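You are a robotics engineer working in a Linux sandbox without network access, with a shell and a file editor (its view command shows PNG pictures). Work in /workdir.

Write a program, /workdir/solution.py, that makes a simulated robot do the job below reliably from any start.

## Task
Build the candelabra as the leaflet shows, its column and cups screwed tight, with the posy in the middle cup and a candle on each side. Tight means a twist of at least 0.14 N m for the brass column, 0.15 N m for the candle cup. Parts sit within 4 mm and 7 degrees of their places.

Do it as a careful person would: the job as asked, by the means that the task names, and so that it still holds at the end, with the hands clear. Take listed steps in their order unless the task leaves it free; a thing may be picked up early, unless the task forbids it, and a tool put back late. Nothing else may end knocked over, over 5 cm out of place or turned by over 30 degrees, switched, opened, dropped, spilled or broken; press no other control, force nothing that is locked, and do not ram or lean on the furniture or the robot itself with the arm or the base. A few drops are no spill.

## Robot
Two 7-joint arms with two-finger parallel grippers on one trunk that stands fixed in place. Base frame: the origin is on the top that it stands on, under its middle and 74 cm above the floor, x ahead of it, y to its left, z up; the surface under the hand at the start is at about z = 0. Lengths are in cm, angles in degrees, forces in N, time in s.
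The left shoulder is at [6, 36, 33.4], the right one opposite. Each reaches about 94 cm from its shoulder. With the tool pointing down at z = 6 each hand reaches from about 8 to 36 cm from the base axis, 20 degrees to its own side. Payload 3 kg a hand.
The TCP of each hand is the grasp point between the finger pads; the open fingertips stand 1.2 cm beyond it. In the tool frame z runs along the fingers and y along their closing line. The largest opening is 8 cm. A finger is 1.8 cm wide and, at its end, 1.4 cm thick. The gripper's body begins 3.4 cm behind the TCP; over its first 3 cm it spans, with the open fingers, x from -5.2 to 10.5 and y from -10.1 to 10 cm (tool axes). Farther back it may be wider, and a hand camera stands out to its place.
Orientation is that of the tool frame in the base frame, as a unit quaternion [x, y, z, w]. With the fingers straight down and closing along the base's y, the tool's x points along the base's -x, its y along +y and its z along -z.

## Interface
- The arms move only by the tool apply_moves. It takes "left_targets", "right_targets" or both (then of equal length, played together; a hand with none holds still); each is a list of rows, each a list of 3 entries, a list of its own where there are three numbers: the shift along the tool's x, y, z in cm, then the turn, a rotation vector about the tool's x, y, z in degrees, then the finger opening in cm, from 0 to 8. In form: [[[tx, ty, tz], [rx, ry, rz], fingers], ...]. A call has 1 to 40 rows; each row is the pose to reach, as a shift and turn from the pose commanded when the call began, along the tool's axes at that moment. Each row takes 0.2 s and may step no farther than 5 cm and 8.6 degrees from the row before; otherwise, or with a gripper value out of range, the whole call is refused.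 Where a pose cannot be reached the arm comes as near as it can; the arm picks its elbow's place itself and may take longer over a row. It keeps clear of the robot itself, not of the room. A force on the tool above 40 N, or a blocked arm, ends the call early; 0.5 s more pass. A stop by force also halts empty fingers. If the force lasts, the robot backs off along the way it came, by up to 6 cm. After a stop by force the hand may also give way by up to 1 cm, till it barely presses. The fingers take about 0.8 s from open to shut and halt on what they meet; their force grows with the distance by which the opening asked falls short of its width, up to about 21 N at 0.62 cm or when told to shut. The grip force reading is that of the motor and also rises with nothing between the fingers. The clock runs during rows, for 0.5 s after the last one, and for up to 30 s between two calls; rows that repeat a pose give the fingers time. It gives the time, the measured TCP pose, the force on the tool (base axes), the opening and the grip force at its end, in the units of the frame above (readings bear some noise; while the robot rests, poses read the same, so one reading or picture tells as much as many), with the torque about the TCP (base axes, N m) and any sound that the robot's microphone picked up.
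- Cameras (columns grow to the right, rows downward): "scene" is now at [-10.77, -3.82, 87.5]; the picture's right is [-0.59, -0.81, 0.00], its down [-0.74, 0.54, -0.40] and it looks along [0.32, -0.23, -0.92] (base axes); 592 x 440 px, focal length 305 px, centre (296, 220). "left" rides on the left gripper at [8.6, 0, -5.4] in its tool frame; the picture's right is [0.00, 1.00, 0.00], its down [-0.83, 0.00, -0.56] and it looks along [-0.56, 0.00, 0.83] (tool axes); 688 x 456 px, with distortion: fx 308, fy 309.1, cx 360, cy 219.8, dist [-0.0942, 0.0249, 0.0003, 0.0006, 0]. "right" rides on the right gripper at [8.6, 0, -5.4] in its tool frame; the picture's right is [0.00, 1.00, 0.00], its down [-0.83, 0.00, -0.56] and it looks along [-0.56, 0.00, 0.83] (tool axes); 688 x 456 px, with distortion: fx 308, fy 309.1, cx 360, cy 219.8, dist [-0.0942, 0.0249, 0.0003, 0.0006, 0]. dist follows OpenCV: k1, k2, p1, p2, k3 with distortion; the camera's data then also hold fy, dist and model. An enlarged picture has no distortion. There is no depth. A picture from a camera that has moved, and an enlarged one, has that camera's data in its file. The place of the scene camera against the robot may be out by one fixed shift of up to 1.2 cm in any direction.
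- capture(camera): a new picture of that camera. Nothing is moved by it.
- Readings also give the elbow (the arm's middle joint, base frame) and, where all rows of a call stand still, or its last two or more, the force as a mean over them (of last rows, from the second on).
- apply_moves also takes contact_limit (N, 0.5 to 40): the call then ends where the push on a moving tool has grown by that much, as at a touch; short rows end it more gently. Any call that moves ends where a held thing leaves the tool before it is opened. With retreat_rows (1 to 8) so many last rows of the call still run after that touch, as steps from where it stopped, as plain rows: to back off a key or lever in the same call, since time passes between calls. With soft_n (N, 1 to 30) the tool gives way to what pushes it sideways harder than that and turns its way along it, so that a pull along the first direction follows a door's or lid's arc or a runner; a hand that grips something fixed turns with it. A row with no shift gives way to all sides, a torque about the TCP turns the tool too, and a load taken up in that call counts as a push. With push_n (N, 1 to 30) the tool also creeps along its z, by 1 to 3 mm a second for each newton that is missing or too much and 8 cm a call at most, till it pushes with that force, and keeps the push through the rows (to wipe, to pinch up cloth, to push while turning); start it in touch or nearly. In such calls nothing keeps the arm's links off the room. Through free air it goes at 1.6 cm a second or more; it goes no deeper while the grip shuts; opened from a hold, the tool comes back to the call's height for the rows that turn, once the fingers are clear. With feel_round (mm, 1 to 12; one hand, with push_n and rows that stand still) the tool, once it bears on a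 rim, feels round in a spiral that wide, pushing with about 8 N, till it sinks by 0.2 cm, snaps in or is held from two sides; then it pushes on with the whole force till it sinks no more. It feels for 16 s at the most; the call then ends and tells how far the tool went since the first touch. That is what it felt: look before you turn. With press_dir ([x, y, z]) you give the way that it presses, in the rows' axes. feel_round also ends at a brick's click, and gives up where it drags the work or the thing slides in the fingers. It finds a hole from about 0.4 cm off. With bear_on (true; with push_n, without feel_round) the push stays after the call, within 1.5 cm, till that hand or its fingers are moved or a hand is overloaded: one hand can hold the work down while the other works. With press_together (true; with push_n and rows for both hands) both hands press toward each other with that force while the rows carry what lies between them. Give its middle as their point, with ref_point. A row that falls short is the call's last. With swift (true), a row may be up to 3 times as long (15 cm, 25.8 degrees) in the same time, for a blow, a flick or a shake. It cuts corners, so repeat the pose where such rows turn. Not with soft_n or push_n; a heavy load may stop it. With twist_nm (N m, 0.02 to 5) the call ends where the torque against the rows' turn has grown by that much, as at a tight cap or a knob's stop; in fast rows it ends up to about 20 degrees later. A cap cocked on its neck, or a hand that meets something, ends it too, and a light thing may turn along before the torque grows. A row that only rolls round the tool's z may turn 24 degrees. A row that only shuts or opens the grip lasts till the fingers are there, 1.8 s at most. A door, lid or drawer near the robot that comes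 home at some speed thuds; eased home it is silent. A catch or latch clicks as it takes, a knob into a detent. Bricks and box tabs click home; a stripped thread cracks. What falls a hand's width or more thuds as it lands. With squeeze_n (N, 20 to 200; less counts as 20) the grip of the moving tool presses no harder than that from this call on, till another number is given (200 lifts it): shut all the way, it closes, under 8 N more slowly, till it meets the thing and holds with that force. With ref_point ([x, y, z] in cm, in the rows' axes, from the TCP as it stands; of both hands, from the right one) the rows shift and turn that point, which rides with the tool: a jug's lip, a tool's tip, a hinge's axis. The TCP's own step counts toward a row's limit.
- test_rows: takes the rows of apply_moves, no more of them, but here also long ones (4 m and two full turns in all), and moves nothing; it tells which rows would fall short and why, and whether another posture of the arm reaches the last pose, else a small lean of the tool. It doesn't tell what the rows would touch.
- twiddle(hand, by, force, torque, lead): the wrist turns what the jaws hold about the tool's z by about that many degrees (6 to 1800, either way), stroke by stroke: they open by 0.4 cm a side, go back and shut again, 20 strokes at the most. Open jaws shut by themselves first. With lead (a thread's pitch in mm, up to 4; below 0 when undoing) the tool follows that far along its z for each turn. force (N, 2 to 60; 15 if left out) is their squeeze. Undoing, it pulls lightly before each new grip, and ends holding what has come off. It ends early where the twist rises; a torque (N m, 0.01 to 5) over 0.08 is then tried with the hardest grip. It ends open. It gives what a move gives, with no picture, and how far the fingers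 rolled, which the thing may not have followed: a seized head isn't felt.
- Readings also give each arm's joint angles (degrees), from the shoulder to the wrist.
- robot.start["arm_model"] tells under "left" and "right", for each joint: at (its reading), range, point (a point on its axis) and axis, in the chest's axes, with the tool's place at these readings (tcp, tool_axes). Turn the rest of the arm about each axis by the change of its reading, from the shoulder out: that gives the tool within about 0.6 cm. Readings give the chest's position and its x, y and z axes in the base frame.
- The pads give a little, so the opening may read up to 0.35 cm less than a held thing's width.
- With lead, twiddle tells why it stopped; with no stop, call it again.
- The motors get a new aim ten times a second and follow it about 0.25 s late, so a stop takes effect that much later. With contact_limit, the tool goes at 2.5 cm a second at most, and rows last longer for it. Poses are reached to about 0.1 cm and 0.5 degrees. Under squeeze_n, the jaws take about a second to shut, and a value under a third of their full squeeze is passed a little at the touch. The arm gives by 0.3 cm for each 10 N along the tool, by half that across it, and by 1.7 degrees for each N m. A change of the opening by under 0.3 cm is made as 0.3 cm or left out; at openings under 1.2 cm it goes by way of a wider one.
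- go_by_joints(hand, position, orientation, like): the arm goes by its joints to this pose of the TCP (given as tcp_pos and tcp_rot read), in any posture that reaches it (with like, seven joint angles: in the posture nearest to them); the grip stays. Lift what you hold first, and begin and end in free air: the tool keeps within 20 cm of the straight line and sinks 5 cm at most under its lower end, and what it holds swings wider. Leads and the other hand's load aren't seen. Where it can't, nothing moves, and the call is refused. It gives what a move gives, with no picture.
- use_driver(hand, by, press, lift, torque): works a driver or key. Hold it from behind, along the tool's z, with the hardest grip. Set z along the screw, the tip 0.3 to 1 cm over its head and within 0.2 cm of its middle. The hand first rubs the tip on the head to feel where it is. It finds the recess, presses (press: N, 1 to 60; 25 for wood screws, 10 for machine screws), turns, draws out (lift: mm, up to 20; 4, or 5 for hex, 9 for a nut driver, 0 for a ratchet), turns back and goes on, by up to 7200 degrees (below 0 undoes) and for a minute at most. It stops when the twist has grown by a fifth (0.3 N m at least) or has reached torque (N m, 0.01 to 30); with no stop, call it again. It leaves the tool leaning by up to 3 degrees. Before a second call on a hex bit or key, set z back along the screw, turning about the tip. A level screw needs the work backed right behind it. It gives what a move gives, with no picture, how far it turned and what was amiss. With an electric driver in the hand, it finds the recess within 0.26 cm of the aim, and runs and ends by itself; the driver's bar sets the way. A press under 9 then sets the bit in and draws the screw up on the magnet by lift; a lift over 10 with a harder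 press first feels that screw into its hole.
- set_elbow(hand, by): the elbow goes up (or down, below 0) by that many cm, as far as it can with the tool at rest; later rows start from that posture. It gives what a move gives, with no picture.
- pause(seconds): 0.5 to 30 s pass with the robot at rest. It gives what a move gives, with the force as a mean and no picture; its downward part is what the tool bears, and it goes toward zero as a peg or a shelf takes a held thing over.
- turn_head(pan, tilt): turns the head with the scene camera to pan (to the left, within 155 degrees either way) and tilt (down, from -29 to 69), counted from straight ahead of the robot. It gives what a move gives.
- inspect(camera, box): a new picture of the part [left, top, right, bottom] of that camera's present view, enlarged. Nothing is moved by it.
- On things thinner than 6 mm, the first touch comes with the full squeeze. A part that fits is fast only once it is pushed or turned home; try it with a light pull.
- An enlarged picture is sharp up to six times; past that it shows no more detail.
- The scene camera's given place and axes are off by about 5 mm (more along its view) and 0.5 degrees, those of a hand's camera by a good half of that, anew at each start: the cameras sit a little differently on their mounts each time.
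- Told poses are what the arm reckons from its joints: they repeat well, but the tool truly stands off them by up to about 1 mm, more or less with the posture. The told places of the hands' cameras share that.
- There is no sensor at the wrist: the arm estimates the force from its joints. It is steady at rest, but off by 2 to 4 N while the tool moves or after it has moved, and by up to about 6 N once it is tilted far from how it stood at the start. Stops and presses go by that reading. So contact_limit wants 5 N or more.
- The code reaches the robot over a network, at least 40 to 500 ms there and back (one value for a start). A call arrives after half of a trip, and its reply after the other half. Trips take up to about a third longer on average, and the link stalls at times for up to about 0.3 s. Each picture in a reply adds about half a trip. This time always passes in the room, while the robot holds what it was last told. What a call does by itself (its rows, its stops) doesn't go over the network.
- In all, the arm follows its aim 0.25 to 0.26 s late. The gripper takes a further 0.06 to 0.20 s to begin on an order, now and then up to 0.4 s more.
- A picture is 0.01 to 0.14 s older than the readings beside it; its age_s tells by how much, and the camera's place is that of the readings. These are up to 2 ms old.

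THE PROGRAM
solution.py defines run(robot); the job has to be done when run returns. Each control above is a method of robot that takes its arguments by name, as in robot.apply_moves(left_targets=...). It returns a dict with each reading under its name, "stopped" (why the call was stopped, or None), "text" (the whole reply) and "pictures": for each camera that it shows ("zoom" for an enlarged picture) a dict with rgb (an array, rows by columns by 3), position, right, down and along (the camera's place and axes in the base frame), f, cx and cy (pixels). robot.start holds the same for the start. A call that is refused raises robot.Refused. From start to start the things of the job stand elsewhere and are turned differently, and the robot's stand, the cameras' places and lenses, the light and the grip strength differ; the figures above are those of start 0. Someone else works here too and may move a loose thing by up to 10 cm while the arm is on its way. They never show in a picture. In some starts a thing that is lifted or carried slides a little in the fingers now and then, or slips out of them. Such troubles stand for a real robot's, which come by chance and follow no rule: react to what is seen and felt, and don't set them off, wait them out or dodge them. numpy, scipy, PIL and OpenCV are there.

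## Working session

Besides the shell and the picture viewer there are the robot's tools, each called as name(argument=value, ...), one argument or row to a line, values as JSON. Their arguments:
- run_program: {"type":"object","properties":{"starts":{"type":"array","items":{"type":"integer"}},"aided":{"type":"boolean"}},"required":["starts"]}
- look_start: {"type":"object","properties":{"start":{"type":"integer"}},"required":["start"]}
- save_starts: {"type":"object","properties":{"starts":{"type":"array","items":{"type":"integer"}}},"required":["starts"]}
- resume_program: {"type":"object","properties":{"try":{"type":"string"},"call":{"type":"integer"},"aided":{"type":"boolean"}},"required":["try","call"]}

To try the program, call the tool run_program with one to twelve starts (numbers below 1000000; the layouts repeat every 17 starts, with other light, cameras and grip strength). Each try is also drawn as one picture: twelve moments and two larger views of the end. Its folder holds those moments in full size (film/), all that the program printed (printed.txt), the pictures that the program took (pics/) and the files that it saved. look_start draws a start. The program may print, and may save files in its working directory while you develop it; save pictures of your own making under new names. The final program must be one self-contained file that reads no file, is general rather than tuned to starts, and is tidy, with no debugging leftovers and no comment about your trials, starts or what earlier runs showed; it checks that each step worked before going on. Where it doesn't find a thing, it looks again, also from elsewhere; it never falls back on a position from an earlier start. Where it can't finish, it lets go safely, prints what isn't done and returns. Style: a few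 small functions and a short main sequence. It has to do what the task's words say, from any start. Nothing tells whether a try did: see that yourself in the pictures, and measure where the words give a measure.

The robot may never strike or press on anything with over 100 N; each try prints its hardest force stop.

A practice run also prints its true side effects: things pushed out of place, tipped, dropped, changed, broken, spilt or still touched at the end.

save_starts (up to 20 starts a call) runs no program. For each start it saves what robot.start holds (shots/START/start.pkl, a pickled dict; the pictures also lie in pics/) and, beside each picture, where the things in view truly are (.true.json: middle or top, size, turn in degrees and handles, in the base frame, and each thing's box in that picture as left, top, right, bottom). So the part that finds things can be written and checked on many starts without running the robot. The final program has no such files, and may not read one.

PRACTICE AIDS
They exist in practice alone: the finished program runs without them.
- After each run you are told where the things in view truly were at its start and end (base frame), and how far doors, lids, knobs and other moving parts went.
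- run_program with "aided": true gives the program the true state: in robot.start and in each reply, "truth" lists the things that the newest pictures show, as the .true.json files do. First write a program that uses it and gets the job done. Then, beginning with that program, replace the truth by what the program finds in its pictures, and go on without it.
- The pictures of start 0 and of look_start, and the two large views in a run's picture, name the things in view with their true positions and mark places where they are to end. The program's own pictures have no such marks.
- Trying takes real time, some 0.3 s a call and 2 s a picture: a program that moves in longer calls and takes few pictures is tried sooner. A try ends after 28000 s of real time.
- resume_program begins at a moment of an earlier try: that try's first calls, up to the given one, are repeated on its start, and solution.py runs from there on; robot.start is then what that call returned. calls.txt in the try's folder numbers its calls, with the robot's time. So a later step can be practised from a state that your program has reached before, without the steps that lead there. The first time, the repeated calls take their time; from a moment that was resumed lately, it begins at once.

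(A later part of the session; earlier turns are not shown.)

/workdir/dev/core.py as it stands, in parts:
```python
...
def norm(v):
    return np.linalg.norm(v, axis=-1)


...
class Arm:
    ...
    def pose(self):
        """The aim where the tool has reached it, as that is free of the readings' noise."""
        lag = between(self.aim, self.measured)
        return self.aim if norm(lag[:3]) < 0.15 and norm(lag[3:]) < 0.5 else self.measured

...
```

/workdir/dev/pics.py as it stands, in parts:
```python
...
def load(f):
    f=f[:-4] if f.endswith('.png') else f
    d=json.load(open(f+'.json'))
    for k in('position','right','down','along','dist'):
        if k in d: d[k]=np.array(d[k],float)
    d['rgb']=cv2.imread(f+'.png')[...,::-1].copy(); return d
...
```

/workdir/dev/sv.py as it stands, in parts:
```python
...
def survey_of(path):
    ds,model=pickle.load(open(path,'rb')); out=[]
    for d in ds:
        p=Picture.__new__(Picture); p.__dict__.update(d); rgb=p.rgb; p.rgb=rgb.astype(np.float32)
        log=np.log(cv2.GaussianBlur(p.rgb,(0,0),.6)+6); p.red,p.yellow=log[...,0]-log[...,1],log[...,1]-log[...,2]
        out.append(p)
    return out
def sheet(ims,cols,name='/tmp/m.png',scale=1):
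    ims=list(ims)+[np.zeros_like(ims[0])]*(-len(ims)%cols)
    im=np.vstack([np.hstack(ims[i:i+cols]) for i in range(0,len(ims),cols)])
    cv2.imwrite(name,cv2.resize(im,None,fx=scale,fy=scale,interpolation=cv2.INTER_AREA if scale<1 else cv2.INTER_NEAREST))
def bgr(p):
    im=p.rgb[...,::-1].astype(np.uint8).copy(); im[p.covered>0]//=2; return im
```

```bash
cd /workdir && cat src/f_plan.py src/g_look.py; cat dev/sv.py dev/ex.py
```

```text
# ---------------------------------------------------------------- planning

MAST = np.array([(0, 0, 1, 4.8), (0, 0, 5, 4.6)] + [(x, y, 10.5, 1.8) for x in (-2, 1, 4, 6.3) for y in (-1.3, 1.3)]
                + [(-0.4, 0, z, 2.2) for z in range(13, 80, 2)] + [(-6, 0, 88, 11)], float)


def base_balls(arm):
    """Balls that fill the arm's base, with the berth that the robot keeps from it."""
    return np.array([(0, 0, 2, 10.2), (0, 0, 6, 10.2), (0, 0, 11, 9.9), (-8, -3, 2, 8.0), (-8, 3, 2, 8.0),
                     (0, 0, 19, 7.0), (0, 0, 26, 7.2), (0, 0, 33.4, 9.0)]) + np.r_[arm.chain.shoulder[:2], 0, 0]


def arm_balls(arm, q):
    """Balls that fill the arm and its hand in the posture q."""
    hand = hand_balls(arm.gap)
    shoulder = carry(shift(*arm.chain.shoulder) @ turn('z', q[0]), np.array([(0, -6.5, 0), (0, 6.5, 0)]))
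    return np.vstack([np.column_stack([arm.chain.balls(q), Chain.RADII + 1]), base_balls(arm),
                      np.column_stack([shoulder, [8.0, 8.0]]),
                      np.column_stack([carry(arm.chain.frames(q)[2], hand[:, :3]), hand[:, 3]])])


def rest_posture(arm, spot):
    """A high posture in which the arm, with its wide shoulder, is out of the way of work at the spot."""
    away = spot[:2] - arm.chain.shoulder[:2]
    swung = 90 if norm(away) > 34 else (arm.side * bearing(away) + 20) % 180 - 20
    return np.array([arm.side * min(swung, 140), -38, 0, 135, 0, 92, -45.0])


def gap_to(balls, middles, radii):
    """The gap between each of the balls (middles, radii) and the nearest of the given ones."""
    square = (middles ** 2).sum(-1)[..., None] - 2 * middles @ balls[:, :3].T + (balls[:, :3] ** 2).sum(1)
    return (np.sqrt(np.maximum(square, 0)) - balls[:, 3]).min(-1) - radii


class Space:
    """What one arm has to keep clear of. Ease is clearance in units of the least that each piece needs."""

    def __init__(self, arm, obstacles, opening=None, load=None, margin=0.0, other=None):
        self.arm, self.chain, self.tree = arm, arm.chain, cKDTree(obstacles)
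        self.balls = hand_balls(arm.opening if opening is None else opening)
        self.need = np.interp(-self.balls[:, 2], [1, 3, 6, 15], [0.12, 0.3, 0.45, 1.0]) + margin
        if load is not None:
            load = load[np.unique(np.round(load / 1.2), axis=0, return_index=True)[1]]
            self.balls = np.vstack([self.balls, np.column_stack([load, np.full(len(load), 0.3)])])
            self.need = np.r_[self.need, np.full(len(load), 0.2 + margin)]
        self.robot = np.vstack([MAST, arm_balls(arm.other, arm.other.joints if other is None else other)])
        self.base, self.margin = base_balls(arm) - (0, 0, 0, 0.7), margin

    def room(self, middles, radii):
        return np.minimum(self.tree.query(middles, distance_upper_bound=14)[0], middles[..., 2]) - radii

    def hand_ease(self, poses):
        middles, radii = carry(poses, self.balls[:, :3]), self.balls[:, 3]
        body = gap_to(np.vstack([self.robot, self.base]), middles, radii) / (1.0 + self.margin)
        return np.minimum(self.room(middles, radii) / self.need, body).min(-1)

    def link_ease(self, q):
        middles, radii = self.chain.balls(q), Chain.RADII
        own = gap_to(self.base, middles[..., 5:, :], radii[5:]).min(-1)
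        others = np.minimum(self.room(middles[..., 4:, :], radii[4:]).min(-1),
                            gap_to(self.robot, middles, radii).min(-1))
        return np.minimum(own / 1.0, others / (1.3 + self.margin))

    def ease(self, q):
        return np.minimum(self.hand_ease(self.chain.frames(q)[2]), self.link_ease(q))

    def strain(self, q):
        """How awkward postures are: near their limits, stretched, with the wrist turned over or the elbow low."""
        near = (np.array([1, 1, 1, 1, 1, 1, 0.7]) * 6 / (self.chain.slack(q) + 2)).sum(1)
        elbow = self.chain.balls(q)[:, 2:4, 2].mean(1)
        return near + 2 * ramp(-q[:, 3], -55, -30) + 2 * ramp(-q[:, 5], -5, 20) + 2 * ramp(-elbow, -58, -20)

    def plans(self, options, costs=0.0, keep=250):
        """Rank the options, each a row of tool poses joined by straight moves, the tightest one first.

        Gives (cost, index of the option, joints at each of its poses) for those that can be done.
        """
        ease = self.hand_ease(options).min(1)
        costs = costs + 2.5 / np.clip(ease, 0.5, 8)
        clear = np.flatnonzero(ease >= 1)
        index, q = self.chain.solve(options[clear, 0])
        if not len(q):
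            return []
        index = clear[index]
        cost = costs[index] + self.strain(q) + 0.0012 * abs(q - self.arm.joints).sum(1)
        cost += 3.0 / np.clip(self.link_ease(q), 0.05, 5)
        ranked = np.argsort(cost)
        rank = np.array([np.count_nonzero(index[ranked[:n]] == index[k]) for n, k in enumerate(ranked[:3000])])
        best = ranked[:3000][rank < max(4, keep // len(clear))][:keep]
        index, cost, path, good = index[best], cost[best], [q[best]], np.ones(len(best), bool)
        for step in range(1, options.shape[1]):
            q, miss = self.chain.follow(path[-1], options[index, step])
            good &= (miss < 0.1) & (abs(q - path[-1]).max(1) < 60)
            cost += 0.5 * self.strain(q) / (options.shape[1] - 1)
            path.append(q)
        path = np.stack(path, 1)
        good &= self.link_ease(path).min(1) >= 1
        return sorted(((cost[k], index[k], path[k]) for k in np.flatnonzero(good)), key=lambda plan: plan[0])

    def raised(self, q, by):
        for _ in range(3):
            q = self.chain.follow(q[None], (shift(z=by / 3) @ self.chain.frames(q)[2])[None])[0][0]
        return q

    def route(self, start, goal):
        """Postures from start to goal between which the joints can go straight."""
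        ends = np.minimum(self.ease(np.array([start, goal])) - 0.03, 1.0)

        def clear(way):
            legs = [np.linspace(a, b, 2 + int(abs(b - a).max() / 3)) for a, b in zip(way, way[1:])]
            q = np.vstack(legs)
            tool = self.chain.frames(q)[2][:, :3, 3]
            need = np.minimum(ends[0] + norm(tool - tool[0]) / 15, ends[1] + norm(tool - tool[-1]) / 15).clip(None, 1)
            return (self.ease(q[::4]) >= need[::4]).all() and (self.ease(q) >= need).all()

        starts, goals = ([[q]] + [[q, self.raised(q, by)] for by in (8, 16, 26)] for q in (start, goal))
        pairs = sorted(itertools.product(range(4), repeat=2), key=sum)
        for i, j in pairs:
            if clear(starts[i] + goals[j][::-1]):
                return starts[i] + goals[j][::-1]
        random = np.random.default_rng(0)
        for attempt in range(400):
            i, j = pairs[random.integers(len(pairs))]
            via = (starts[i][-1] + goals[j][-1]) / 2 + random.normal(0, 12 + attempt / 12, 7)
            way = starts[i] + [via.clip(self.chain.low + 4, self.chain.high - 4)] + goals[j][::-1]
            if clear(way):
                return way
        raise Failed('no clear way for the arm')

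    def hop(self, goal):
        """Go straight by the joints, in pieces short enough for the arm to keep to the posture asked."""
        start = self.arm.joints
        count = math.ceil((abs(goal - start) / [45, 35, 45, 45, 50, 50, 85]).max())
        for q in np.linspace(start, goal, count + 1)[1:]:
            try:
                stop = self.arm.swing(q)
            except Failed:
                trace('refused', self.arm.joints.round(), q.round(), self.chain.frames(q)[2][:3, 3].round(1))
                stop = self.arm.through(self.chain.frames(np.linspace(self.arm.joints, q, 40))[2][1:])
            if stop:
                raise Failed(f'stopped on the way: {stop}')

    def go(self, goal):
        """Bring the arm to the posture along a clear route."""
        for q in self.route(self.arm.joints, goal)[1:]:
            self.hop(q)


# ---------------------------------------------------------------- finding things

def lattice(*axes):
    return np.stack(np.meshgrid(*axes, indexing='ij'), -1).reshape(-1, len(axes))


HEADINGS = np.arange(0, 360, 15.0)
WALLS = np.vstack([lattice([68.0], np.arange(-90, 90, 2), np.arange(20, 90, 2)),
                   lattice(np.arange(-30, 70, 2), [-88.0, 88.0], np.arange(0, 90, 2))])
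UNSEEN = np.vstack([lattice(np.arange(-20, 70, 2), np.arange(-90, 90, 2), [28.0]), WALLS])
LOOKOUTS = [(38, 7), (16, 15), (37, 36), (18, 60)]


def hide_robot(picture, rig, arm):
    """Mark the pixels in which the arms and the mast may show."""
    own = np.column_stack([arm.chain.balls(arm.joints), Chain.RADII])
    balls = np.vstack([MAST, own, arm_balls(arm.other, arm.other.joints)[:10]]
                      + [base_balls(a) - (0, 0, 0, 1.5) for a in rig.arms])
    rows, columns = picture.covered.shape
    rays = unit(picture.ray(lattice(np.arange(0, rows, 4), np.arange(0, columns, 4))[:, ::-1] + 1.5))
    middles = balls[:, :3] - picture.pose[:3, 3]
    along = rays @ middles.T
    hit = ((along > balls[:, 3]) & ((middles ** 2).sum(1) - along ** 2 < balls[:, 3] ** 2)).any(1)
    picture.covered |= np.kron(hit.reshape(-(-rows // 4), -1), np.ones((4, 4), np.uint8))[:rows, :columns]


def rest(arm, obstacles, spot=np.zeros(2)):
    q = rest_posture(arm, spot)
    if abs(q - arm.joints).max() > 22:
        Space(arm, obstacles, margin=1.5).go(q)


def overview(rig, height):
    """Pictures straight down on the whole work top from both hands."""
    pictures = []
    for arm in rig.arms:
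        rest(arm.other, UNSEEN)
        for x, y in LOOKOUTS:
            space = Space(arm, UNSEEN, margin=1.0)
            poses = shift(x, arm.side * y, height) @ tool_down(HEADINGS, 30) @ shift(*-MOUNT[:3, 3])
            plans = space.plans(poses[:, None], 1.5 * abs(np.sin(np.radians(HEADINGS))))
            if plans:
                space.go(plans[0][2][0])
                pictures.append(arm.picture())
                hide_robot(pictures[-1], rig, arm)
                pictures[-1].truth = rig.now.get('truth')  # DEV
    return pictures
from w1 import *
import glob,json
def survey_of(path):
    ds,model=pickle.load(open(path,'rb')); out=[]
    for d in ds:
        p=Picture.__new__(Picture); p.__dict__.update(d); rgb=p.rgb; p.rgb=rgb.astype(np.float32)
        log=np.log(cv2.GaussianBlur(p.rgb,(0,0),.6)+6); p.red,p.yellow=log[...,0]-log[...,1],log[...,1]-log[...,2]
        out.append(p)
    return out
def sheet(ims,cols,name='/tmp/m.png',scale=1):
    ims=list(ims)+[np.zeros_like(ims[0])]*(-len(ims)%cols)
    im=np.vstack([np.hstack(ims[i:i+cols]) for i in range(0,len(ims),cols)])
    cv2.imwrite(name,cv2.resize(im,None,fx=scale,fy=scale,interpolation=cv2.INTER_AREA if scale<1 else cv2.INTER_NEAREST))
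def bgr(p):
    im=p.rgb[...,::-1].astype(np.uint8).copy(); im[p.covered>0]//=2; return im
from core import *
np.set_printoptions(precision=2,suppress=True,linewidth=170)
def show(a,tag=''):
    print(tag,'t',a.rig.now['t'],a.pose[:3,3],'F',a.reading('wrist_force'),'T',a.reading('ft_torque'),'gap',a.gap,a.reading('grasp_force'),'j7',a.joints[6],a.rig.now.get('stopped') or '')
def extra(r):
    ks=('tcp_pos','tcp_rot','wrist_force','ft_torque','finger_gap','grasp_force','joint angles','elbow','chest','head pan','t:','joints allow')
    s=' | '.join(l for l in r['text'].split('\n') if not any(k in l.split(':')[0]+':' for k in ks))
    if s: print('   >',s)
def truth(rig,name): return [(t['centre'],t['yaw'],t['tilt']) for t in rig.now.get('truth',[]) if name in t['name']]
def best(a,T,near=0.002):
    i,Q=a.chain.solve(T[None],2.0)
    if not len(Q): raise Failed('no ik')
    c=(1/(a.chain.slack(Q)+2)).sum(1)*8-a.chain.balls(Q)[:,2:4,2].mean(1)*.03+near*abs(Q-a.joints).sum(1)+(Q[:,5]<-5)
    return Q[c.argmin()]
def go(a,T):
    q=best(a,T); a.swing(q); return q
def draw(pic,shape,pose,name):
    im=pic.rgb[...,::-1].astype(np.uint8).copy(); im[pic.covered>0]//=2
    p,n=edges_of(shape,pose,pic)
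    for u in pic.project(p): cv2.circle(im,tuple(int(v) for v in u*16),16,(255,0,255),-1,cv2.LINE_AA,4)
    if name: cv2.imwrite(name,im)
    return im
def around(shape,pose,m=.4): 
    c=carry(pose,shape.cloud); return np.vstack([c+m,c-m])
FLIP=turn('x',180)
def inhand(a,shape,guess,name=None):
    T=a.pose; p=a.picture(around(shape,T@guess,.6))
    P,q=refine(shape,T@guess,[p],[.15,.01,.15,.1,2,0],axes=T); G=inv(T)@P
    print(' inhand',shape.name,between(guess,G),G[:3,3],'q %.2f'%q); draw(p,shape,P,name); return G
def locate(a,shape,guess,spread=(.2,.2,.1,0,0,0),name=None,pts=None,hide=None):
    p=a.picture(around(shape,guess,.8) if pts is None else pts)
    if hide is not None: p.paint([carry(a.pose@hide[1],x) for x in hide[0].pieces],p.covered)
    P,q=refine(shape,guess,[p],spread); print(' locate',shape.name,P[:3,3],between(guess,P)[3:],'q %.2f'%q); draw(p,shape,P,name); return P
def goj7(a,T,j7):
    "tool turned about its z so that joint 7 stands near j7"
    q=best(a,T); q[6]=j7; a.swing(q)
def room13():
    g=lambda *r:np.array(np.meshgrid(*r)).reshape(3,-1).T
    leaf=np.array([(44.8+z*.5,y,z) for y in np.arange(-22,21.) for z in np.arange(0,27.)])
    return np.vstack([leaf,g(np.arange(22,38.),np.arange(44,56.),[3,10,17]),g([31,37.7],[-20.3,-19.1],np.arange(14.))])
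def reach(a,poses,obst,load=None,opening=None,costs=0.):
    "go to last pose of best option; returns option"
    sp=Space(a,obst,opening); pl=sp.plans(poses,costs)
    if not pl: raise Failed('no plan')
    c,i,path=pl[0]; Space(a,obst,opening,load,1.5).go(path[-1]); print('plan %.2f'%c,path[0].round(),path[-1].round(),'at',a.joints.round()); return poses[i]
def above(T,*hs): return np.stack([T]+[shift(z=h)@T for h in hs],-3)
YAWS=np.arange(0,360,10.)
import pickle
def resume(robot,s=13):
    old=pickle.load(open(f'/workdir/shots/{s}/start.pkl','rb'))
    for k,v in old['pictures'].items(): robot.start['pictures'].setdefault(k,v)
    rig=Rig(robot)
    for a in rig.arms: a.opening=8. if a.gap>7.5 else (0. if a.reading('grasp_force')>10 else a.gap)
    return rig
```

run_program(
  starts=[26,27,28,29,31,32,33],
  aided=true,
)

```text
start 26: the program ran to its end; ended at 56 s after 40 calls; force stops 0; side effects: none; picture: runs/027_start26/film.png
truly, at the start (base frame, cm): candelabra foot middle [23.1, 10.2, 1.7], turned 106.0 degrees; candelabra branch middle [36.0, 1.2, 4.4], turned -107.0 degrees; drip dish middle [22.6, 30.9, 2.2], turned 88.0 degrees; drip dish middle [29.6, 30.6, 2.2], turned 88.0 degrees; drip dish middle [36.5, 30.4, 2.2], turned 88.0 degrees; short dinner candle middle [17.9, -16.2, 7.1], turned 98.0 degrees; short dinner candle middle [24.7, -15.2, 7.1], turned 98.0 degrees; taped posy middle [26.0, -29.6, 1.9], turned -131.0 degrees; brass column middle [8.0, 0.3, 1.4], turned 97.0 degrees; candle cup middle [15.7, 23.5, 1.4], turned 92.0 degrees; candle cup middle [29.3, 23.8, 2.5], turned 88.0 degrees; candle cup middle [36.3, 23.6, 2.5], turned 88.0 degrees; red ranunculus middle [35.3, 52.0, 8.7], turned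 90.0 degrees; white rose middle [31.8, 46.0, 8.9], turned 90.0 degrees; purple rose middle [28.3, 52.0, 8.9], turned 90.0 degrees; pink dahlia middle [24.8, 46.0, 8.6], turned 90.0 degrees
truly, at the end (base frame, cm): candelabra foot middle [23.1, 10.2, 1.7], turned 106.0 degrees; candelabra branch middle [36.0, 1.2, 4.4], turned -107.0 degrees; drip dish middle [22.6, 30.9, 2.2], turned 88.0 degrees; drip dish middle [29.6, 30.6, 2.2], turned 88.0 degrees; drip dish middle [36.5, 30.4, 2.2], turned 88.0 degrees; short dinner candle middle [17.9, -16.2, 7.1], turned 98.0 degrees; short dinner candle middle [24.7, -15.2, 7.1], turned 98.0 degrees; taped posy middle [26.0, -29.6, 1.9], turned -131.0 degrees; brass column middle [8.0, 0.3, 1.4], turned 97.0 degrees; candle cup middle [15.7, 23.5, 1.4], turned 92.0 degrees; candle cup middle [29.3, 23.8, 2.5], turned 88.0 degrees; candle cup middle [36.3, 23.6, 2.5], turned 88.0 degrees; yellow ranunculus middle [21.3, 52.0, 8.6], turned 90.0 degrees; purple rose middle [28.3, 52.0, 8.9], turned 90.0 degrees; pink dahlia middle [24.8, 46.0, 8.6], turned 90.0 degrees
[0.86 0.86] 8

start 27: the program ran to its end; ended at 66 s after 40 calls; force stops 0; side effects: none; picture: runs/027_start27/film.png
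truly, at the start (base frame, cm): candelabra foot middle [23.5, 6.8, 1.7], turned -176.0 degrees; candelabra branch middle [36.1, 5.9, 4.4], turned -93.0 degrees; drip dish middle [25.7, 30.2, 2.2], turned 88.0 degrees; drip dish middle [32.7, 30.0, 2.2], turned 88.0 degrees; drip dish middle [39.7, 29.8, 2.2], turned 88.0 degrees; short dinner candle middle [30.9, -14.9, 7.1], turned 92.0 degrees; short dinner candle middle [37.7, -14.7, 7.1], turned 92.0 degrees; taped posy middle [9.2, 4.9, 1.9], turned 94.0 degrees; brass column middle [10.7, -6.4, 1.4], turned -172.0 degrees; candle cup middle [9.6, 23.0, 1.7], turned 31.0 degrees; candle cup middle [31.2, 23.1, 2.5], turned 65.0 degrees; candle cup middle [39.5, 23.0, 2.5], turned 88.0 degrees; candelabra leaflet middle [57.4, 8.0, 13.3], turned -97.0 degrees; red ranunculus middle [35.3, 52.0, 8.7], turned 90.0 degrees; white rose middle [31.8, 46.0, 8.9], turned 90.0 degrees; purple rose middle [28.3, 52.0, 8.9], turned 90.0 degrees
truly, at the end (base frame, cm): candelabra foot middle [23.5, 6.8, 1.7], turned -176.0 degrees; candelabra branch middle [36.1, 5.9, 4.4], turned -93.0 degrees; drip dish middle [25.7, 30.2, 2.2], turned 88.0 degrees; drip dish middle [32.7, 30.0, 2.2], turned 88.0 degrees; drip dish middle [39.7, 29.8, 2.2], turned 88.0 degrees; short dinner candle middle [30.9, -14.9, 7.1], turned 92.0 degrees; short dinner candle middle [37.7, -14.7, 7.1], turned 92.0 degrees; taped posy middle [9.2, 4.9, 1.9], turned 94.0 degrees; brass column middle [10.7, -6.4, 1.4], turned -172.0 degrees; candle cup middle [9.6, 23.0, 1.7], turned 31.0 degrees; candle cup middle [31.2, 23.1, 2.5], turned 65.0 degrees; candle cup middle [39.5, 23.0, 2.5], turned 88.0 degrees; yellow ranunculus middle [21.3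, 52.0, 8.6], turned 90.0 degrees; purple rose middle [28.3, 52.0, 8.9], turned 90.0 degrees; pink dahlia middle [24.8, 46.0, 8.6], turned 90.0 degrees
[0.88 0.87] 8

start 28: the program ran to its end; ended at 54 s after 40 calls; force stops 0; side effects: none; picture: runs/027_start28/film.png
truly, at the start (base frame, cm): candelabra foot middle [15.3, 1.7, 1.7], turned -13.0 degrees; candelabra branch middle [35.9, -0.9, 4.4], turned -124.0 degrees; drip dish middle [21.7, 37.0, 2.2], turned 74.0 degrees; drip dish middle [28.4, 35.1, 2.2], turned 74.0 degrees; drip dish middle [35.2, 33.1, 2.2], turned 74.0 degrees; short dinner candle middle [25.6, -17.1, 7.1], turned 76.0 degrees; short dinner candle middle [32.2, -18.8, 7.1], turned 76.0 degrees; taped posy middle [12.0, -16.5, 1.9], turned 167.0 degrees; brass column middle [13.0, 15.0, 1.4], turned 60.0 degrees; candle cup middle [19.8, 30.5, 2.5], turned 74.0 degrees; candle cup middle [25.7, 27.9, 2.5], turned 163.0 degrees; candle cup middle [34.9, 26.1, 2.5], turned -97.0 degrees; red ranunculus middle [35.3, 52.0, 8.7], turned 90.0 degrees; candelabra leaflet middle [55.8, 8.3, 13.3], turned -92.0 degrees; white rose middle [31.8, 46.0, 8.9], turned 90.0 degrees; purple rose middle [28.3, 52.0, 8.9], turned 90.0 degrees
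truly, at the end (base frame, cm): candelabra foot middle [15.3, 1.7, 1.7], turned -13.0 degrees; candelabra branch middle [35.9, -0.9, 4.4], turned -124.0 degrees; drip dish middle [21.7, 37.0, 2.2], turned 74.0 degrees; drip dish middle [28.4, 35.1, 2.2], turned 74.0 degrees; drip dish middle [35.2, 33.1, 2.2], turned 74.0 degrees; short dinner candle middle [25.6, -17.1, 7.1], turned 76.0 degrees; short dinner candle middle [32.2, -18.8, 7.1], turned 76.0 degrees; taped posy middle [12.0, -16.5, 1.9], turned 167.0 degrees; brass column middle [13.0, 15.0, 1.4], turned 60.0 degrees; candle cup middle [19.8, 30.5, 2.5], turned 74.0 degrees; candle cup middle [25.7, 27.9, 2.5], turned 163.0 degrees; candle cup middle [34.9, 26.1, 2.5], turned -97.0 degrees; yellow ranunculus middle [21.3, 52.0, 8.6], turned 90.0 degrees; purple rose middle [28.3, 52.0, 8.9], turned 90.0 degrees; pink dahlia middle [24.8, 46.0, 8.6], turned 90.0 degrees
[0.85 0.89] 8

start 29: the program ran to its end; ended at 59 s after 40 calls; force stops 0; side effects: none; picture: runs/027_start29/film.png
truly, at the start (base frame, cm): candelabra foot middle [22.2, -3.1, 1.7], turned 96.0 degrees; candelabra branch middle [41.0, -11.8, 3.5], turned -82.0 degrees; drip dish middle [23.8, 26.4, 2.2], turned 94.0 degrees; drip dish middle [30.8, 26.8, 2.2], turned 94.0 degrees; drip dish middle [37.8, 27.2, 2.2], turned 94.0 degrees; short dinner candle middle [19.9, -19.1, 7.1], turned 79.0 degrees; short dinner candle middle [26.6, -20.5, 7.1], turned 79.0 degrees; taped posy middle [21.4, -36.0, 1.9], turned -89.0 degrees; brass column middle [11.5, 10.8, 1.4], turned 176.0 degrees; candle cup middle [24.3, 19.6, 2.5], turned 94.0 degrees; candle cup middle [28.4, 8.0, 1.7], turned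 -180.0 degrees; candle cup middle [38.2, 20.5, 2.5], turned 94.0 degrees; candelabra leaflet middle [57.3, -12.7, 13.3], turned -88.0 degrees; red ranunculus middle [35.4, 42.0, 8.7], turned 90.0 degrees; white rose middle [31.8, 36.0, 8.9], turned 90.0 degrees; purple rose middle [28.3, 42.0, 8.9], turned 90.0 degrees
truly, at the end (base frame, cm): candelabra foot middle [22.2, -3.1, 1.7], turned 96.0 degrees; candelabra branch middle [41.0, -11.8, 3.5], turned -82.0 degrees; drip dish middle [23.8, 26.4, 2.2], turned 94.0 degrees; drip dish middle [30.8, 26.8, 2.2], turned 94.0 degrees; drip dish middle [37.8, 27.2, 2.2], turned 94.0 degrees; short dinner candle middle [19.9, -19.1, 7.1], turned 79.0 degrees; short dinner candle middle [26.6, -20.5, 7.1], turned 79.0 degrees; taped posy middle [21.4, -36.0, 1.9], turned -89.0 degrees; brass column middle [11.5, 10.8, 1.4], turned 176.0 degrees; candle cup middle [24.3, 19.6, 2.5], turned 94.0 degrees; candle cup middle [28.4, 8.0, 1.7], turned -180.0 degrees; candle cup middle [38.2, 20.5, 2.5], turned 94.0 degrees; yellow ranunculus middle [21.4, 42.0, 8.6], turned 90.0 degrees
[0.82 0.82] 8

start 31: the program ran to its end; ended at 67 s after 40 calls; force stops 0; side effects: none; picture: runs/027_start31/film.png
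truly, at the start (base frame, cm): candelabra foot middle [16.9, 12.8, 1.7], turned 82.0 degrees; candelabra branch middle [37.0, 2.3, 4.4], turned -96.0 degrees; drip dish middle [22.0, 34.6, 2.2], turned 94.0 degrees; drip dish middle [29.0, 35.1, 2.2], turned 94.0 degrees; drip dish middle [35.9, 35.6, 2.2], turned 94.0 degrees; short dinner candle middle [30.1, -16.1, 7.1], turned 87.0 degrees; short dinner candle middle [36.9, -16.6, 7.1], turned 87.0 degrees; taped posy middle [22.2, -4.5, 1.9], turned -77.0 degrees; brass column middle [2.0, 22.9, 1.4], turned -24.0 degrees; candle cup middle [28.8, 14.3, 1.7], turned -149.0 degrees; candle cup middle [31.5, 22.4, 1.5], turned -176.0 degrees; candle cup middle [37.0, 19.4, 1.7], turned -114.0 degrees; red ranunculus middle [35.3, 52.0, 8.7], turned 90.0 degrees; white rose middle [31.8, 46.0, 8.9], turned 90.0 degrees; candelabra leaflet middle [56.3, 12.0, 13.3], turned -92.0 degrees; purple rose middle [28.3, 52.0, 8.9], turned 90.0 degrees
truly, at the end (base frame, cm): candelabra foot middle [16.9, 12.8, 1.7], turned 82.0 degrees; candelabra branch middle [37.0, 2.3, 4.4], turned -96.0 degrees; drip dish middle [22.0, 34.6, 2.2], turned 94.0 degrees; drip dish middle [29.0, 35.1, 2.2], turned 94.0 degrees; drip dish middle [35.9, 35.6, 2.2], turned 94.0 degrees; short dinner candle middle [30.1, -16.1, 7.1], turned 87.0 degrees; short dinner candle middle [36.9, -16.6, 7.1], turned 87.0 degrees; taped posy middle [22.2, -4.5, 1.9], turned -77.0 degrees; brass column middle [2.0, 22.9, 1.4], turned -24.0 degrees; candle cup middle [28.8, 14.3, 1.7], turned -149.0 degrees; candle cup middle [31.5, 22.4, 1.5], turned -176.0 degrees; candle cup middle [37.0, 19.4, 1.7], turned -114.0 degrees; yellow ranunculus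 middle [21.3, 52.0, 8.6], turned 90.0 degrees; purple rose middle [28.3, 52.0, 8.9], turned 90.0 degrees; pink dahlia middle [24.8, 46.0, 8.6], turned 90.0 degrees
[0.81 0.81] 8

start 32: the program ran to its end; ended at 55 s after 41 calls; force stops 0; side effects: none; picture: runs/027_start32/film.png
truly, at the start (base frame, cm): candelabra foot middle [11.1, 9.5, 1.7], turned -88.0 degrees; candelabra branch middle [17.8, -4.8, 3.5], turned 170.0 degrees; drip dish middle [22.7, 33.3, 2.2], turned 85.0 degrees; drip dish middle [29.7, 32.7, 2.2], turned 85.0 degrees; drip dish middle [36.7, 32.1, 2.2], turned 85.0 degrees; short dinner candle middle [26.2, -15.3, 7.1], turned 97.0 degrees; short dinner candle middle [33.0, -14.5, 7.1], turned 97.0 degrees; taped posy middle [8.0, -21.2, 1.9], turned -147.0 degrees; brass column middle [14.0, 18.8, 1.4], turned -6.0 degrees; candle cup middle [22.2, 26.5, 2.5], turned 85.0 degrees; candle cup middle [27.8, 9.3, 1.7], turned -3.0 degrees; candle cup middle [36.1, 25.4, 2.5], turned 85.0 degrees; red ranunculus middle [35.3, 52.0, 8.7], turned 90.0 degrees; white rose middle [31.8, 46.0, 8.9], turned 90.0 degrees; purple rose middle [28.3, 52.0, 8.9], turned 90.0 degrees; candelabra leaflet middle [55.3, 5.6, 13.3], turned -95.0 degrees
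truly, at the end (base frame, cm): candelabra foot middle [11.1, 9.5, 1.7], turned -88.0 degrees; candelabra branch middle [17.8, -4.8, 3.5], turned 170.0 degrees; drip dish middle [22.7, 33.3, 2.2], turned 85.0 degrees; drip dish middle [29.7, 32.7, 2.2], turned 85.0 degrees; drip dish middle [36.7, 32.1, 2.2], turned 85.0 degrees; short dinner candle middle [26.2, -15.3, 7.1], turned 97.0 degrees; short dinner candle middle [33.0, -14.5, 7.1], turned 97.0 degrees; taped posy middle [8.0, -21.2, 1.9], turned -147.0 degrees; brass column middle [14.0, 18.8, 1.4], turned -6.0 degrees; candle cup middle [22.2, 26.5, 2.5], turned 85.0 degrees; candle cup middle [27.8, 9.3, 1.7], turned -3.0 degrees; candle cup middle [36.1, 25.4, 2.5], turned 85.0 degrees; yellow ranunculus middle [21.3, 52.0, 8.6], turned 90.0 degrees; purple rose middle [28.3, 52.0, 8.9], turned 90.0 degrees; pink dahlia middle [24.8, 46.0, 8.6], turned 90.0 degrees
[0.81 0.81] 8

start 33: the program ran to its end; ended at 57 s after 39 calls; force stops 0; side effects: none; picture: runs/027_start33/film.png
truly, at the start (base frame, cm): candelabra foot middle [15.3, 0.9, 1.7], turned 114.0 degrees; candelabra branch middle [27.7, 10.3, 1.3], turned -92.0 degrees; drip dish middle [24.7, 36.7, 2.2], turned 71.0 degrees; drip dish middle [31.3, 34.4, 2.2], turned 71.0 degrees; drip dish middle [37.9, 32.0, 2.2], turned 71.0 degrees; short dinner candle middle [32.0, -17.6, 7.1], turned 87.0 degrees; short dinner candle middle [38.8, -18.0, 7.1], turned 87.0 degrees; taped posy middle [8.8, -12.4, 1.9], turned -69.0 degrees; brass column middle [2.3, 18.3, 1.4], turned 54.0 degrees; candle cup middle [22.5, 30.3, 2.5], turned 71.0 degrees; candle cup middle [29.1, 27.9, 2.5], turned 71.0 degrees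; candle cup middle [35.7, 25.6, 2.5], turned 71.0 degrees; white rose middle [31.8, 46.0, 8.9], turned 90.0 degrees; red ranunculus middle [35.4, 52.0, 8.7], turned 90.0 degrees; purple rose middle [28.3, 52.0, 8.9], turned 90.0 degrees; pink dahlia middle [24.9, 46.0, 8.6], turned 90.0 degrees
truly, at the end (base frame, cm): candelabra foot middle [15.3, 0.9, 1.7], turned 114.0 degrees; candelabra branch middle [27.7, 10.3, 1.3], turned -92.0 degrees; drip dish middle [24.7, 36.7, 2.2], turned 71.0 degrees; drip dish middle [31.3, 34.4, 2.2], turned 71.0 degrees; drip dish middle [37.9, 32.0, 2.2], turned 71.0 degrees; short dinner candle middle [32.0, -17.6, 7.1], turned 87.0 degrees; short dinner candle middle [38.8, -18.0, 7.1], turned 87.0 degrees; taped posy middle [8.8, -12.4, 1.9], turned -69.0 degrees; brass column middle [2.3, 18.3, 1.4], turned 54.0 degrees; candle cup middle [22.5, 30.3, 2.5], turned 71.0 degrees; candle cup middle [29.1, 27.9, 2.5], turned 71.0 degrees; candle cup middle [35.7, 25.6, 2.5], turned 71.0 degrees; yellow ranunculus middle [21.4, 52.0, 8.6], turned 90.0 degrees; purple rose middle [28.3, 52.0, 8.9], turned 90.0 degrees; pink dahlia middle [24.9, 46.0, 8.6], turned 90.0 degrees
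[0.89 0.85] 8
```

```bash
cd /workdir && cat dev/w1.py; cat py build; nproc; free -g; python3 -c "import json;d=json.load(open('shots/13/pics/000_scene.true.json'));print(json.dumps(d)[:3000])"; ls shots/13 shots/13/pics
```

```text
from ex import *
@dataclass(eq=False)
class Part:
    shape: Shape
    pose: np.ndarray
    @property
    def cloud(self): return carry(self.pose,self.shape.cloud)
def grip_at(z,lean=0.,back=0.,az=0.): return turn('z',az)@shift(z=z)@tool_down(0,lean)@shift(z=-back)
def pick(a,part,Gs,obst,opening,lift=6,costs=0.,spread=(.2,.2,.1,0,0,0),tag='p'):
    T=part.pose@np.array(Gs)
    opts=np.stack([T,T@shift(z=-3),T@shift(z=-7),shift(z=lift)@T],1)
    O=np.vstack([obst,part.cloud]); pl=Space(a,O,opening).plans(opts,costs)
    if not pl: raise Failed('no pick')
    c,i,path=pl[0]; G=Gs[i]; print('pick',part.shape.name,a.name,i,'%.2f'%c,path[0].round())
    Space(a,O,max(opening,a.opening),None,1.5).go(path[2]); a.grip(8)
    old=part.pose; part.pose=locate(a,part.shape,part.pose,spread,name=tag+'_loc.png')
    a.opening=opening; T=part.pose@G; a.line(T@shift(z=-3)); a.line(T,contact_limit=8); a.grip(0); show(a,'shut')
    a.line(shift(z=lift)@T,pace=1); show(a,'lift')
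    return inv(G)
def place(a,part,H,targets,obst,hover=5,costs=0.):
    T=targets@inv(H); opts=np.stack([T,T@shift(z=-5),shift(z=2.5)@T,shift(z=hover)@T],1)
    pl=Space(a,obst,min(8,a.gap+2)).plans(opts,costs)
    if not pl: raise Failed('no place')
    c,i,path=pl[0]; print('place',i,'%.2f'%c,path[0].round())
    Space(a,obst,a.gap,carry(H,part.shape.cloud),1.5).go(path[-1]); return targets[i]
def lying(x,y,z,hd,shape,tilt=92,spin=0): return shift(x,y,z)@turn('z',hd)@turn('y',tilt)@turn('z',spin)@shift(z=-shape.height/2)
def box(x,y,yaw,l,w,h):
    g=np.array(np.meshgrid(np.arange(-l/2,l/2+.1,.5),np.arange(-w/2,w/2+.1,.5),[h/2,h])).reshape(3,-1).T
    return carry(shift(x,y,0)@turn('z',yaw),g)
#!/bin/bash
cd /workdir; PYTHONPATH=$PYTHONPATH:/workdir/dev:/workdir exec python3 "$@"
#!/bin/bash
cd /workdir; cat src/*.py > dev/core.py
2
               total        used        free      shared  buff/cache   available
Mem:               3           0           3           0           0           3
Swap:              0           0           0
{"time_s": 0.0, "things": [{"name": "candelabra foot", "centre": [24.8, -2.1, 1.7], "size": [11.2, 11.2, 3.4], "yaw": -92.0, "tilt": 0, "foot_top_z": [0.0, 3.4], "box": [309, 200, 336, 226]}, {"name": "candelabra branch", "centre": [41.5, 0.9, 1.3], "size": [20.0, 2.6, 6.9], "yaw": -91.0, "tilt": 92, "foot_top_z": [-0.1, 2.7], "box": [300, 165, 345, 182]}, {"name": "drip dish", "centre": [21.7, 32.5, 2.2], "size": [5.2, 5.2, 1.1], "yaw": 90.0, "tilt": 0, "foot_top_z": [1.6, 2.7], "box": [232, 196, 245, 208]}, {"name": "drip dish", "centre": [28.7, 32.5, 2.2], "size": [5.2, 5.2, 1.1], "yaw": 90.0, "tilt": 0, "foot_top_z": [1.6, 2.7], "box": [237, 182, 250, 193]}, {"name": "drip dish", "centre": [35.7, 32.5, 2.2], "size": [5.2, 5.2, 1.1],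 "yaw": 90.0, "tilt": 0, "foot_top_z": [1.6, 2.7], "box": [242, 168, 254, 179]}, {"name": "short dinner candle", "centre": [31.0, -20.3, 7.1], "size": [2.1, 2.1, 12.5], "yaw": 100.0, "tilt": 0, "foot_top_z": [0.8, 13.3], "box": [366, 193, 379, 208]}, {"name": "short dinner candle", "centre": [37.7, -19.1, 7.1], "size": [2.1, 2.1, 12.5], "yaw": 100.0, "tilt": 0, "foot_top_z": [0.8, 13.3], "box": [365, 177, 378, 193]}, {"name": "taped posy", "centre": [6.0, -17.1, 1.9], "size": [5.7, 5.5, 9.4], "yaw": -154.0, "tilt": 78, "foot_top_z": [-2.9, 6.7], "box": [341, 257, 366, 271]}, {"name": "brass column", "centre": [23.7, 13.7, 1.4], "size": [3.0, 3.0, 7.0], "yaw": 107.0, "tilt": 92, "foot_top_z": [-0.2, 3.0], "box": [275, 203, 293, 211]}, {"name": "candle cup", "centre": [7.3, 22.2, 1.7], "size": [2.9, 2.9, 3.4], "yaw": 167.0, "tilt": 0, "foot_top_z": [0.0, 3.4], "box": [250, 236, 258, 245]}, {"name": "candle cup", "centre": [34.8, 16.7, 1.7], "size": [2.9, 2.9, 3.4], "yaw": -98.0, "tilt": 0, "foot_top_z": [0.0, 3.4], "box": [279, 177, 286, 186]}, {"name": "candle cup", "centre": [39.8, 21.9, 1.7], "size": [2.9, 2.9, 3.4], "yaw": 30.0, "tilt": 0, "foot_top_z": [0.0, 3.4], "box": [270, 165, 277, 175]}, {"name": "white rose", "centre": [31.8, 46.0, 8.9], "size": [4.0, 3.8, 16.2], "yaw": 90.0, "tilt": 3, "foot_top_z": [0.7, 17.0], "box": [196, 152, 215, 173]}, {"name": "red ranunculus", "centre": [35.4, 52.0, 8.7], "size": [4.0, 3.8, 15.7], "yaw": 90.0, "tilt": 3, "foot_top_z": [0.7, 16.6], "box": [185, 142, 204, 164]}, {"name": "candelabra leaflet", "centre": [54.4, -1.2, 13.3], "size": [42.0, 19.3, 26.5], "yaw": -91.0, "tilt": 0, "foot_top_z": [0.0, 26.5], "box": [281, 87, 403, 180]}, {"name": "purple rose", "centre": [28.3, 52.0, 8.9], "size": [4.0, 3.8, 16.2], "yaw": 90.0, "tilt":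 3, "foot_top_z": [0.7, 17.1], "box": [178, 157, 193, 173]}]}
shots/13:
pics
start.pkl

shots/13/pics:
000_left.json
000_left.png
000_left.true.json
000_right.json
000_right.png
000_right.true.json
000_scene.json
000_scene.png
000_scene.true.json
```

```bash
cd /workdir
cat > dev/svs.py <<'E'
from sv import *
PATHS={int(p.split('start')[1].split('/')[0])%17:p for p in sorted(glob.glob('/workdir/runs/02[567]_start*/survey.pkl'))}
def truth_of(k):
    "all things of layout k, merged over the survey's pictures"
    out=[]
    for p in survey_of(PATHS[k]):
        for t in p.truth or []:
            if not any(t['name']==o['name'] and norm(np.subtract(t['centre'],o['centre']))<.5 for o in out): out.append(t)
    return out
E
./py -c "
from svs import *
print(sorted(PATHS))
ps=survey_of(PATHS[14]); sheet([bgr(p) for p in ps],3,scale=.95)
for p in ps: print(p.pose[:3,3])
for k in range(17):
    T=truth_of(k); print(k,sorted(set(t['name'] for t in T)-{'candelabra foot','candelabra branch','drip dish','short dinner candle','taped posy','brass column','candle cup'}))
"
```

```text
[0, 1, 2, 3, 4, 5, 6, 7, 8, 9, 10, 11, 12, 13, 14, 15, 16]
[38.01  6.78 48.32]
[16.01 14.78 48.32]
[37.01 35.78 48.32]
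[18.01 59.78 48.32]
[37.91 -7.08 47.92]
[ 16.09 -14.92  47.92]
[ 37.09 -35.92  47.92]
[ 18.09 -59.92  47.92]
0 ['branch holder', 'candelabra leaflet', 'candle holder block', 'holed rail', 'marble vase foot', 'parts board', 'pink dahlia', 'purple rose', 'rail rest', 'red ranunculus', 'tube vase leaflet', 'white rose', 'yellow ranunculus']
1 ['branch holder', 'candelabra leaflet', 'candle holder block', 'holed rail', 'pink dahlia', 'purple rose', 'rail rest', 'red ranunculus', 'tube vase leaflet', 'white rose', 'yellow ranunculus']
2 ['branch holder', 'candelabra leaflet', 'candle holder block', 'parts board', 'pink dahlia', 'purple rose', 'red ranunculus', 'white rose', 'yellow ranunculus']
3 ['branch holder', 'candelabra leaflet', 'candle holder block', 'pink dahlia', 'purple rose', 'red ranunculus', 'white rose', 'yellow ranunculus']
4 ['branch holder', 'candelabra leaflet', 'candle holder block', 'holed rail', 'pink dahlia', 'purple rose', 'red ranunculus', 'tube vase leaflet', 'white rose', 'yellow ranunculus']
5 ['branch holder', 'candelabra leaflet', 'candle holder block', 'parts board', 'pink dahlia', 'purple rose', 'red ranunculus', 'white rose', 'yellow ranunculus']
6 ['branch holder', 'candelabra leaflet', 'candle holder block', 'parts board', 'pink dahlia', 'purple rose', 'red ranunculus', 'white rose', 'yellow ranunculus']
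7 ['branch holder', 'candelabra leaflet', 'candle holder block', 'parts board', 'pink dahlia', 'purple rose', 'red ranunculus', 'white rose', 'yellow ranunculus']
8 ['branch holder', 'candelabra leaflet', 'candle holder block', 'parts board', 'pink dahlia', 'purple rose', 'red ranunculus', 'white rose', 'yellow ranunculus']
9 ['branch holder', 'candelabra leaflet', 'candle holder block', 'parts board', 'pink dahlia', 'purple rose', 'red ranunculus', 'white rose', 'yellow ranunculus']
10 ['branch holder', 'candelabra leaflet', 'candle holder block', 'parts board', 'pink dahlia', 'purple rose', 'red ranunculus', 'white rose', 'yellow ranunculus']
11 ['branch holder', 'candelabra leaflet', 'candle holder block', 'parts board', 'pink dahlia', 'purple rose', 'red ranunculus', 'white rose', 'yellow ranunculus']
12 ['branch holder', 'candelabra leaflet', 'candle holder block', 'pink dahlia', 'purple rose', 'red ranunculus', 'white rose', 'yellow ranunculus']
13 ['branch holder', 'candelabra leaflet', 'candle holder block', 'parts board', 'pink dahlia', 'purple rose', 'red ranunculus', 'white rose', 'yellow ranunculus']
14 ['branch holder', 'candelabra leaflet', 'candle holder block', 'parts board', 'pink dahlia', 'purple rose', 'red ranunculus', 'white rose', 'yellow ranunculus']
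15 ['branch holder', 'candelabra leaflet', 'candle holder block', 'parts board', 'pink dahlia', 'purple rose', 'red ranunculus', 'white rose', 'yellow ranunculus']
16 ['branch holder', 'candelabra leaflet', 'candle holder block', 'parts board', 'pink dahlia', 'purple rose', 'red ranunculus', 'white rose', 'yellow ranunculus']
```

View /tmp/m.png

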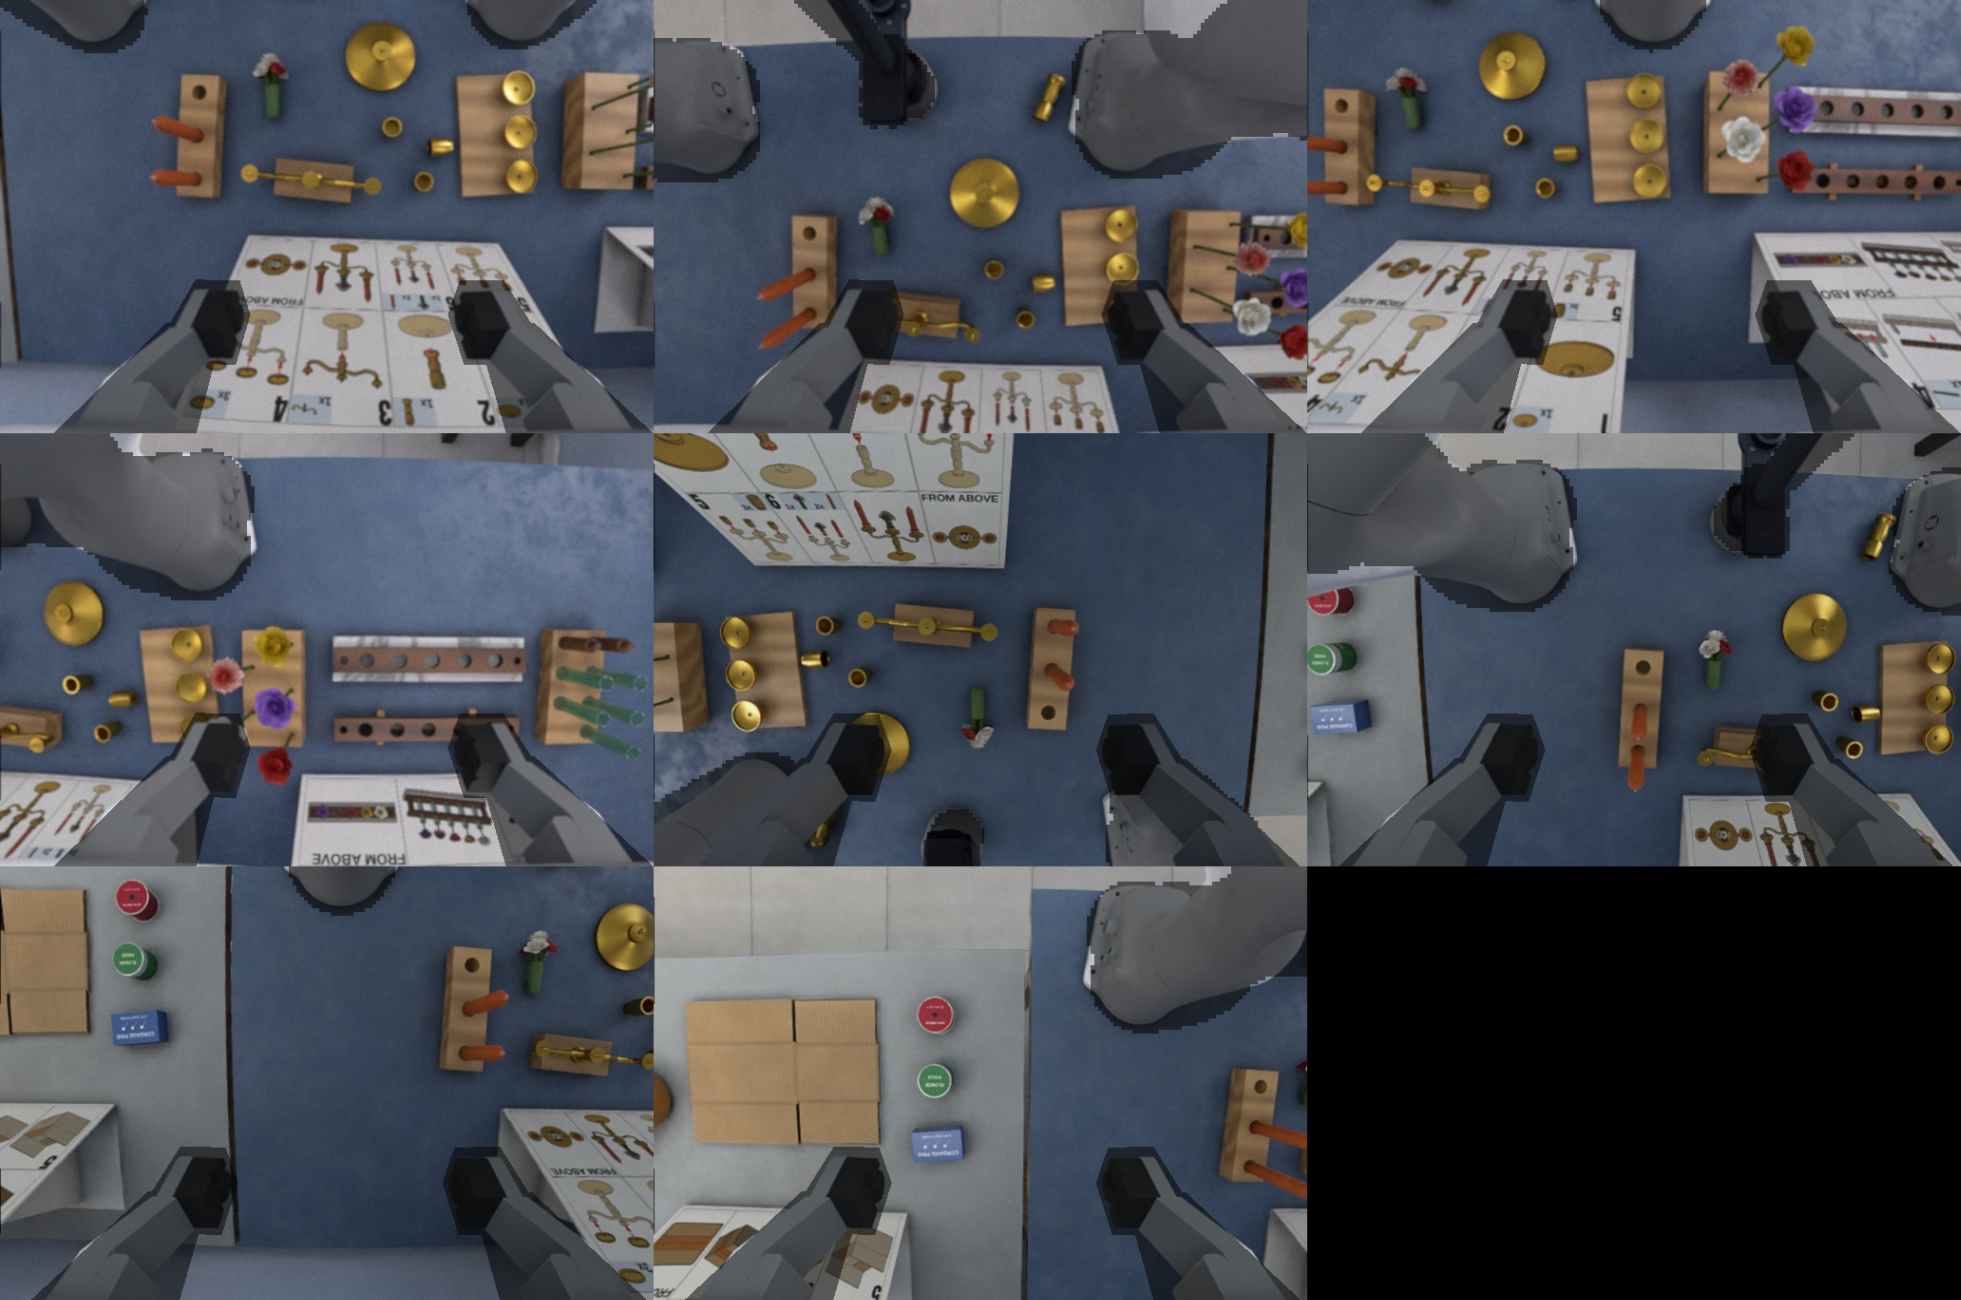

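```bash
cd /workdir && ./py -c "
from svs import *
ims=[]
for k in range(17):
    ps=survey_of(PATHS[k]); ims.append(bgr(ps[5 if k not in (0,1,4) else 6]))
sheet(ims,4,scale=.7)
"
```

```text
(no output)
```

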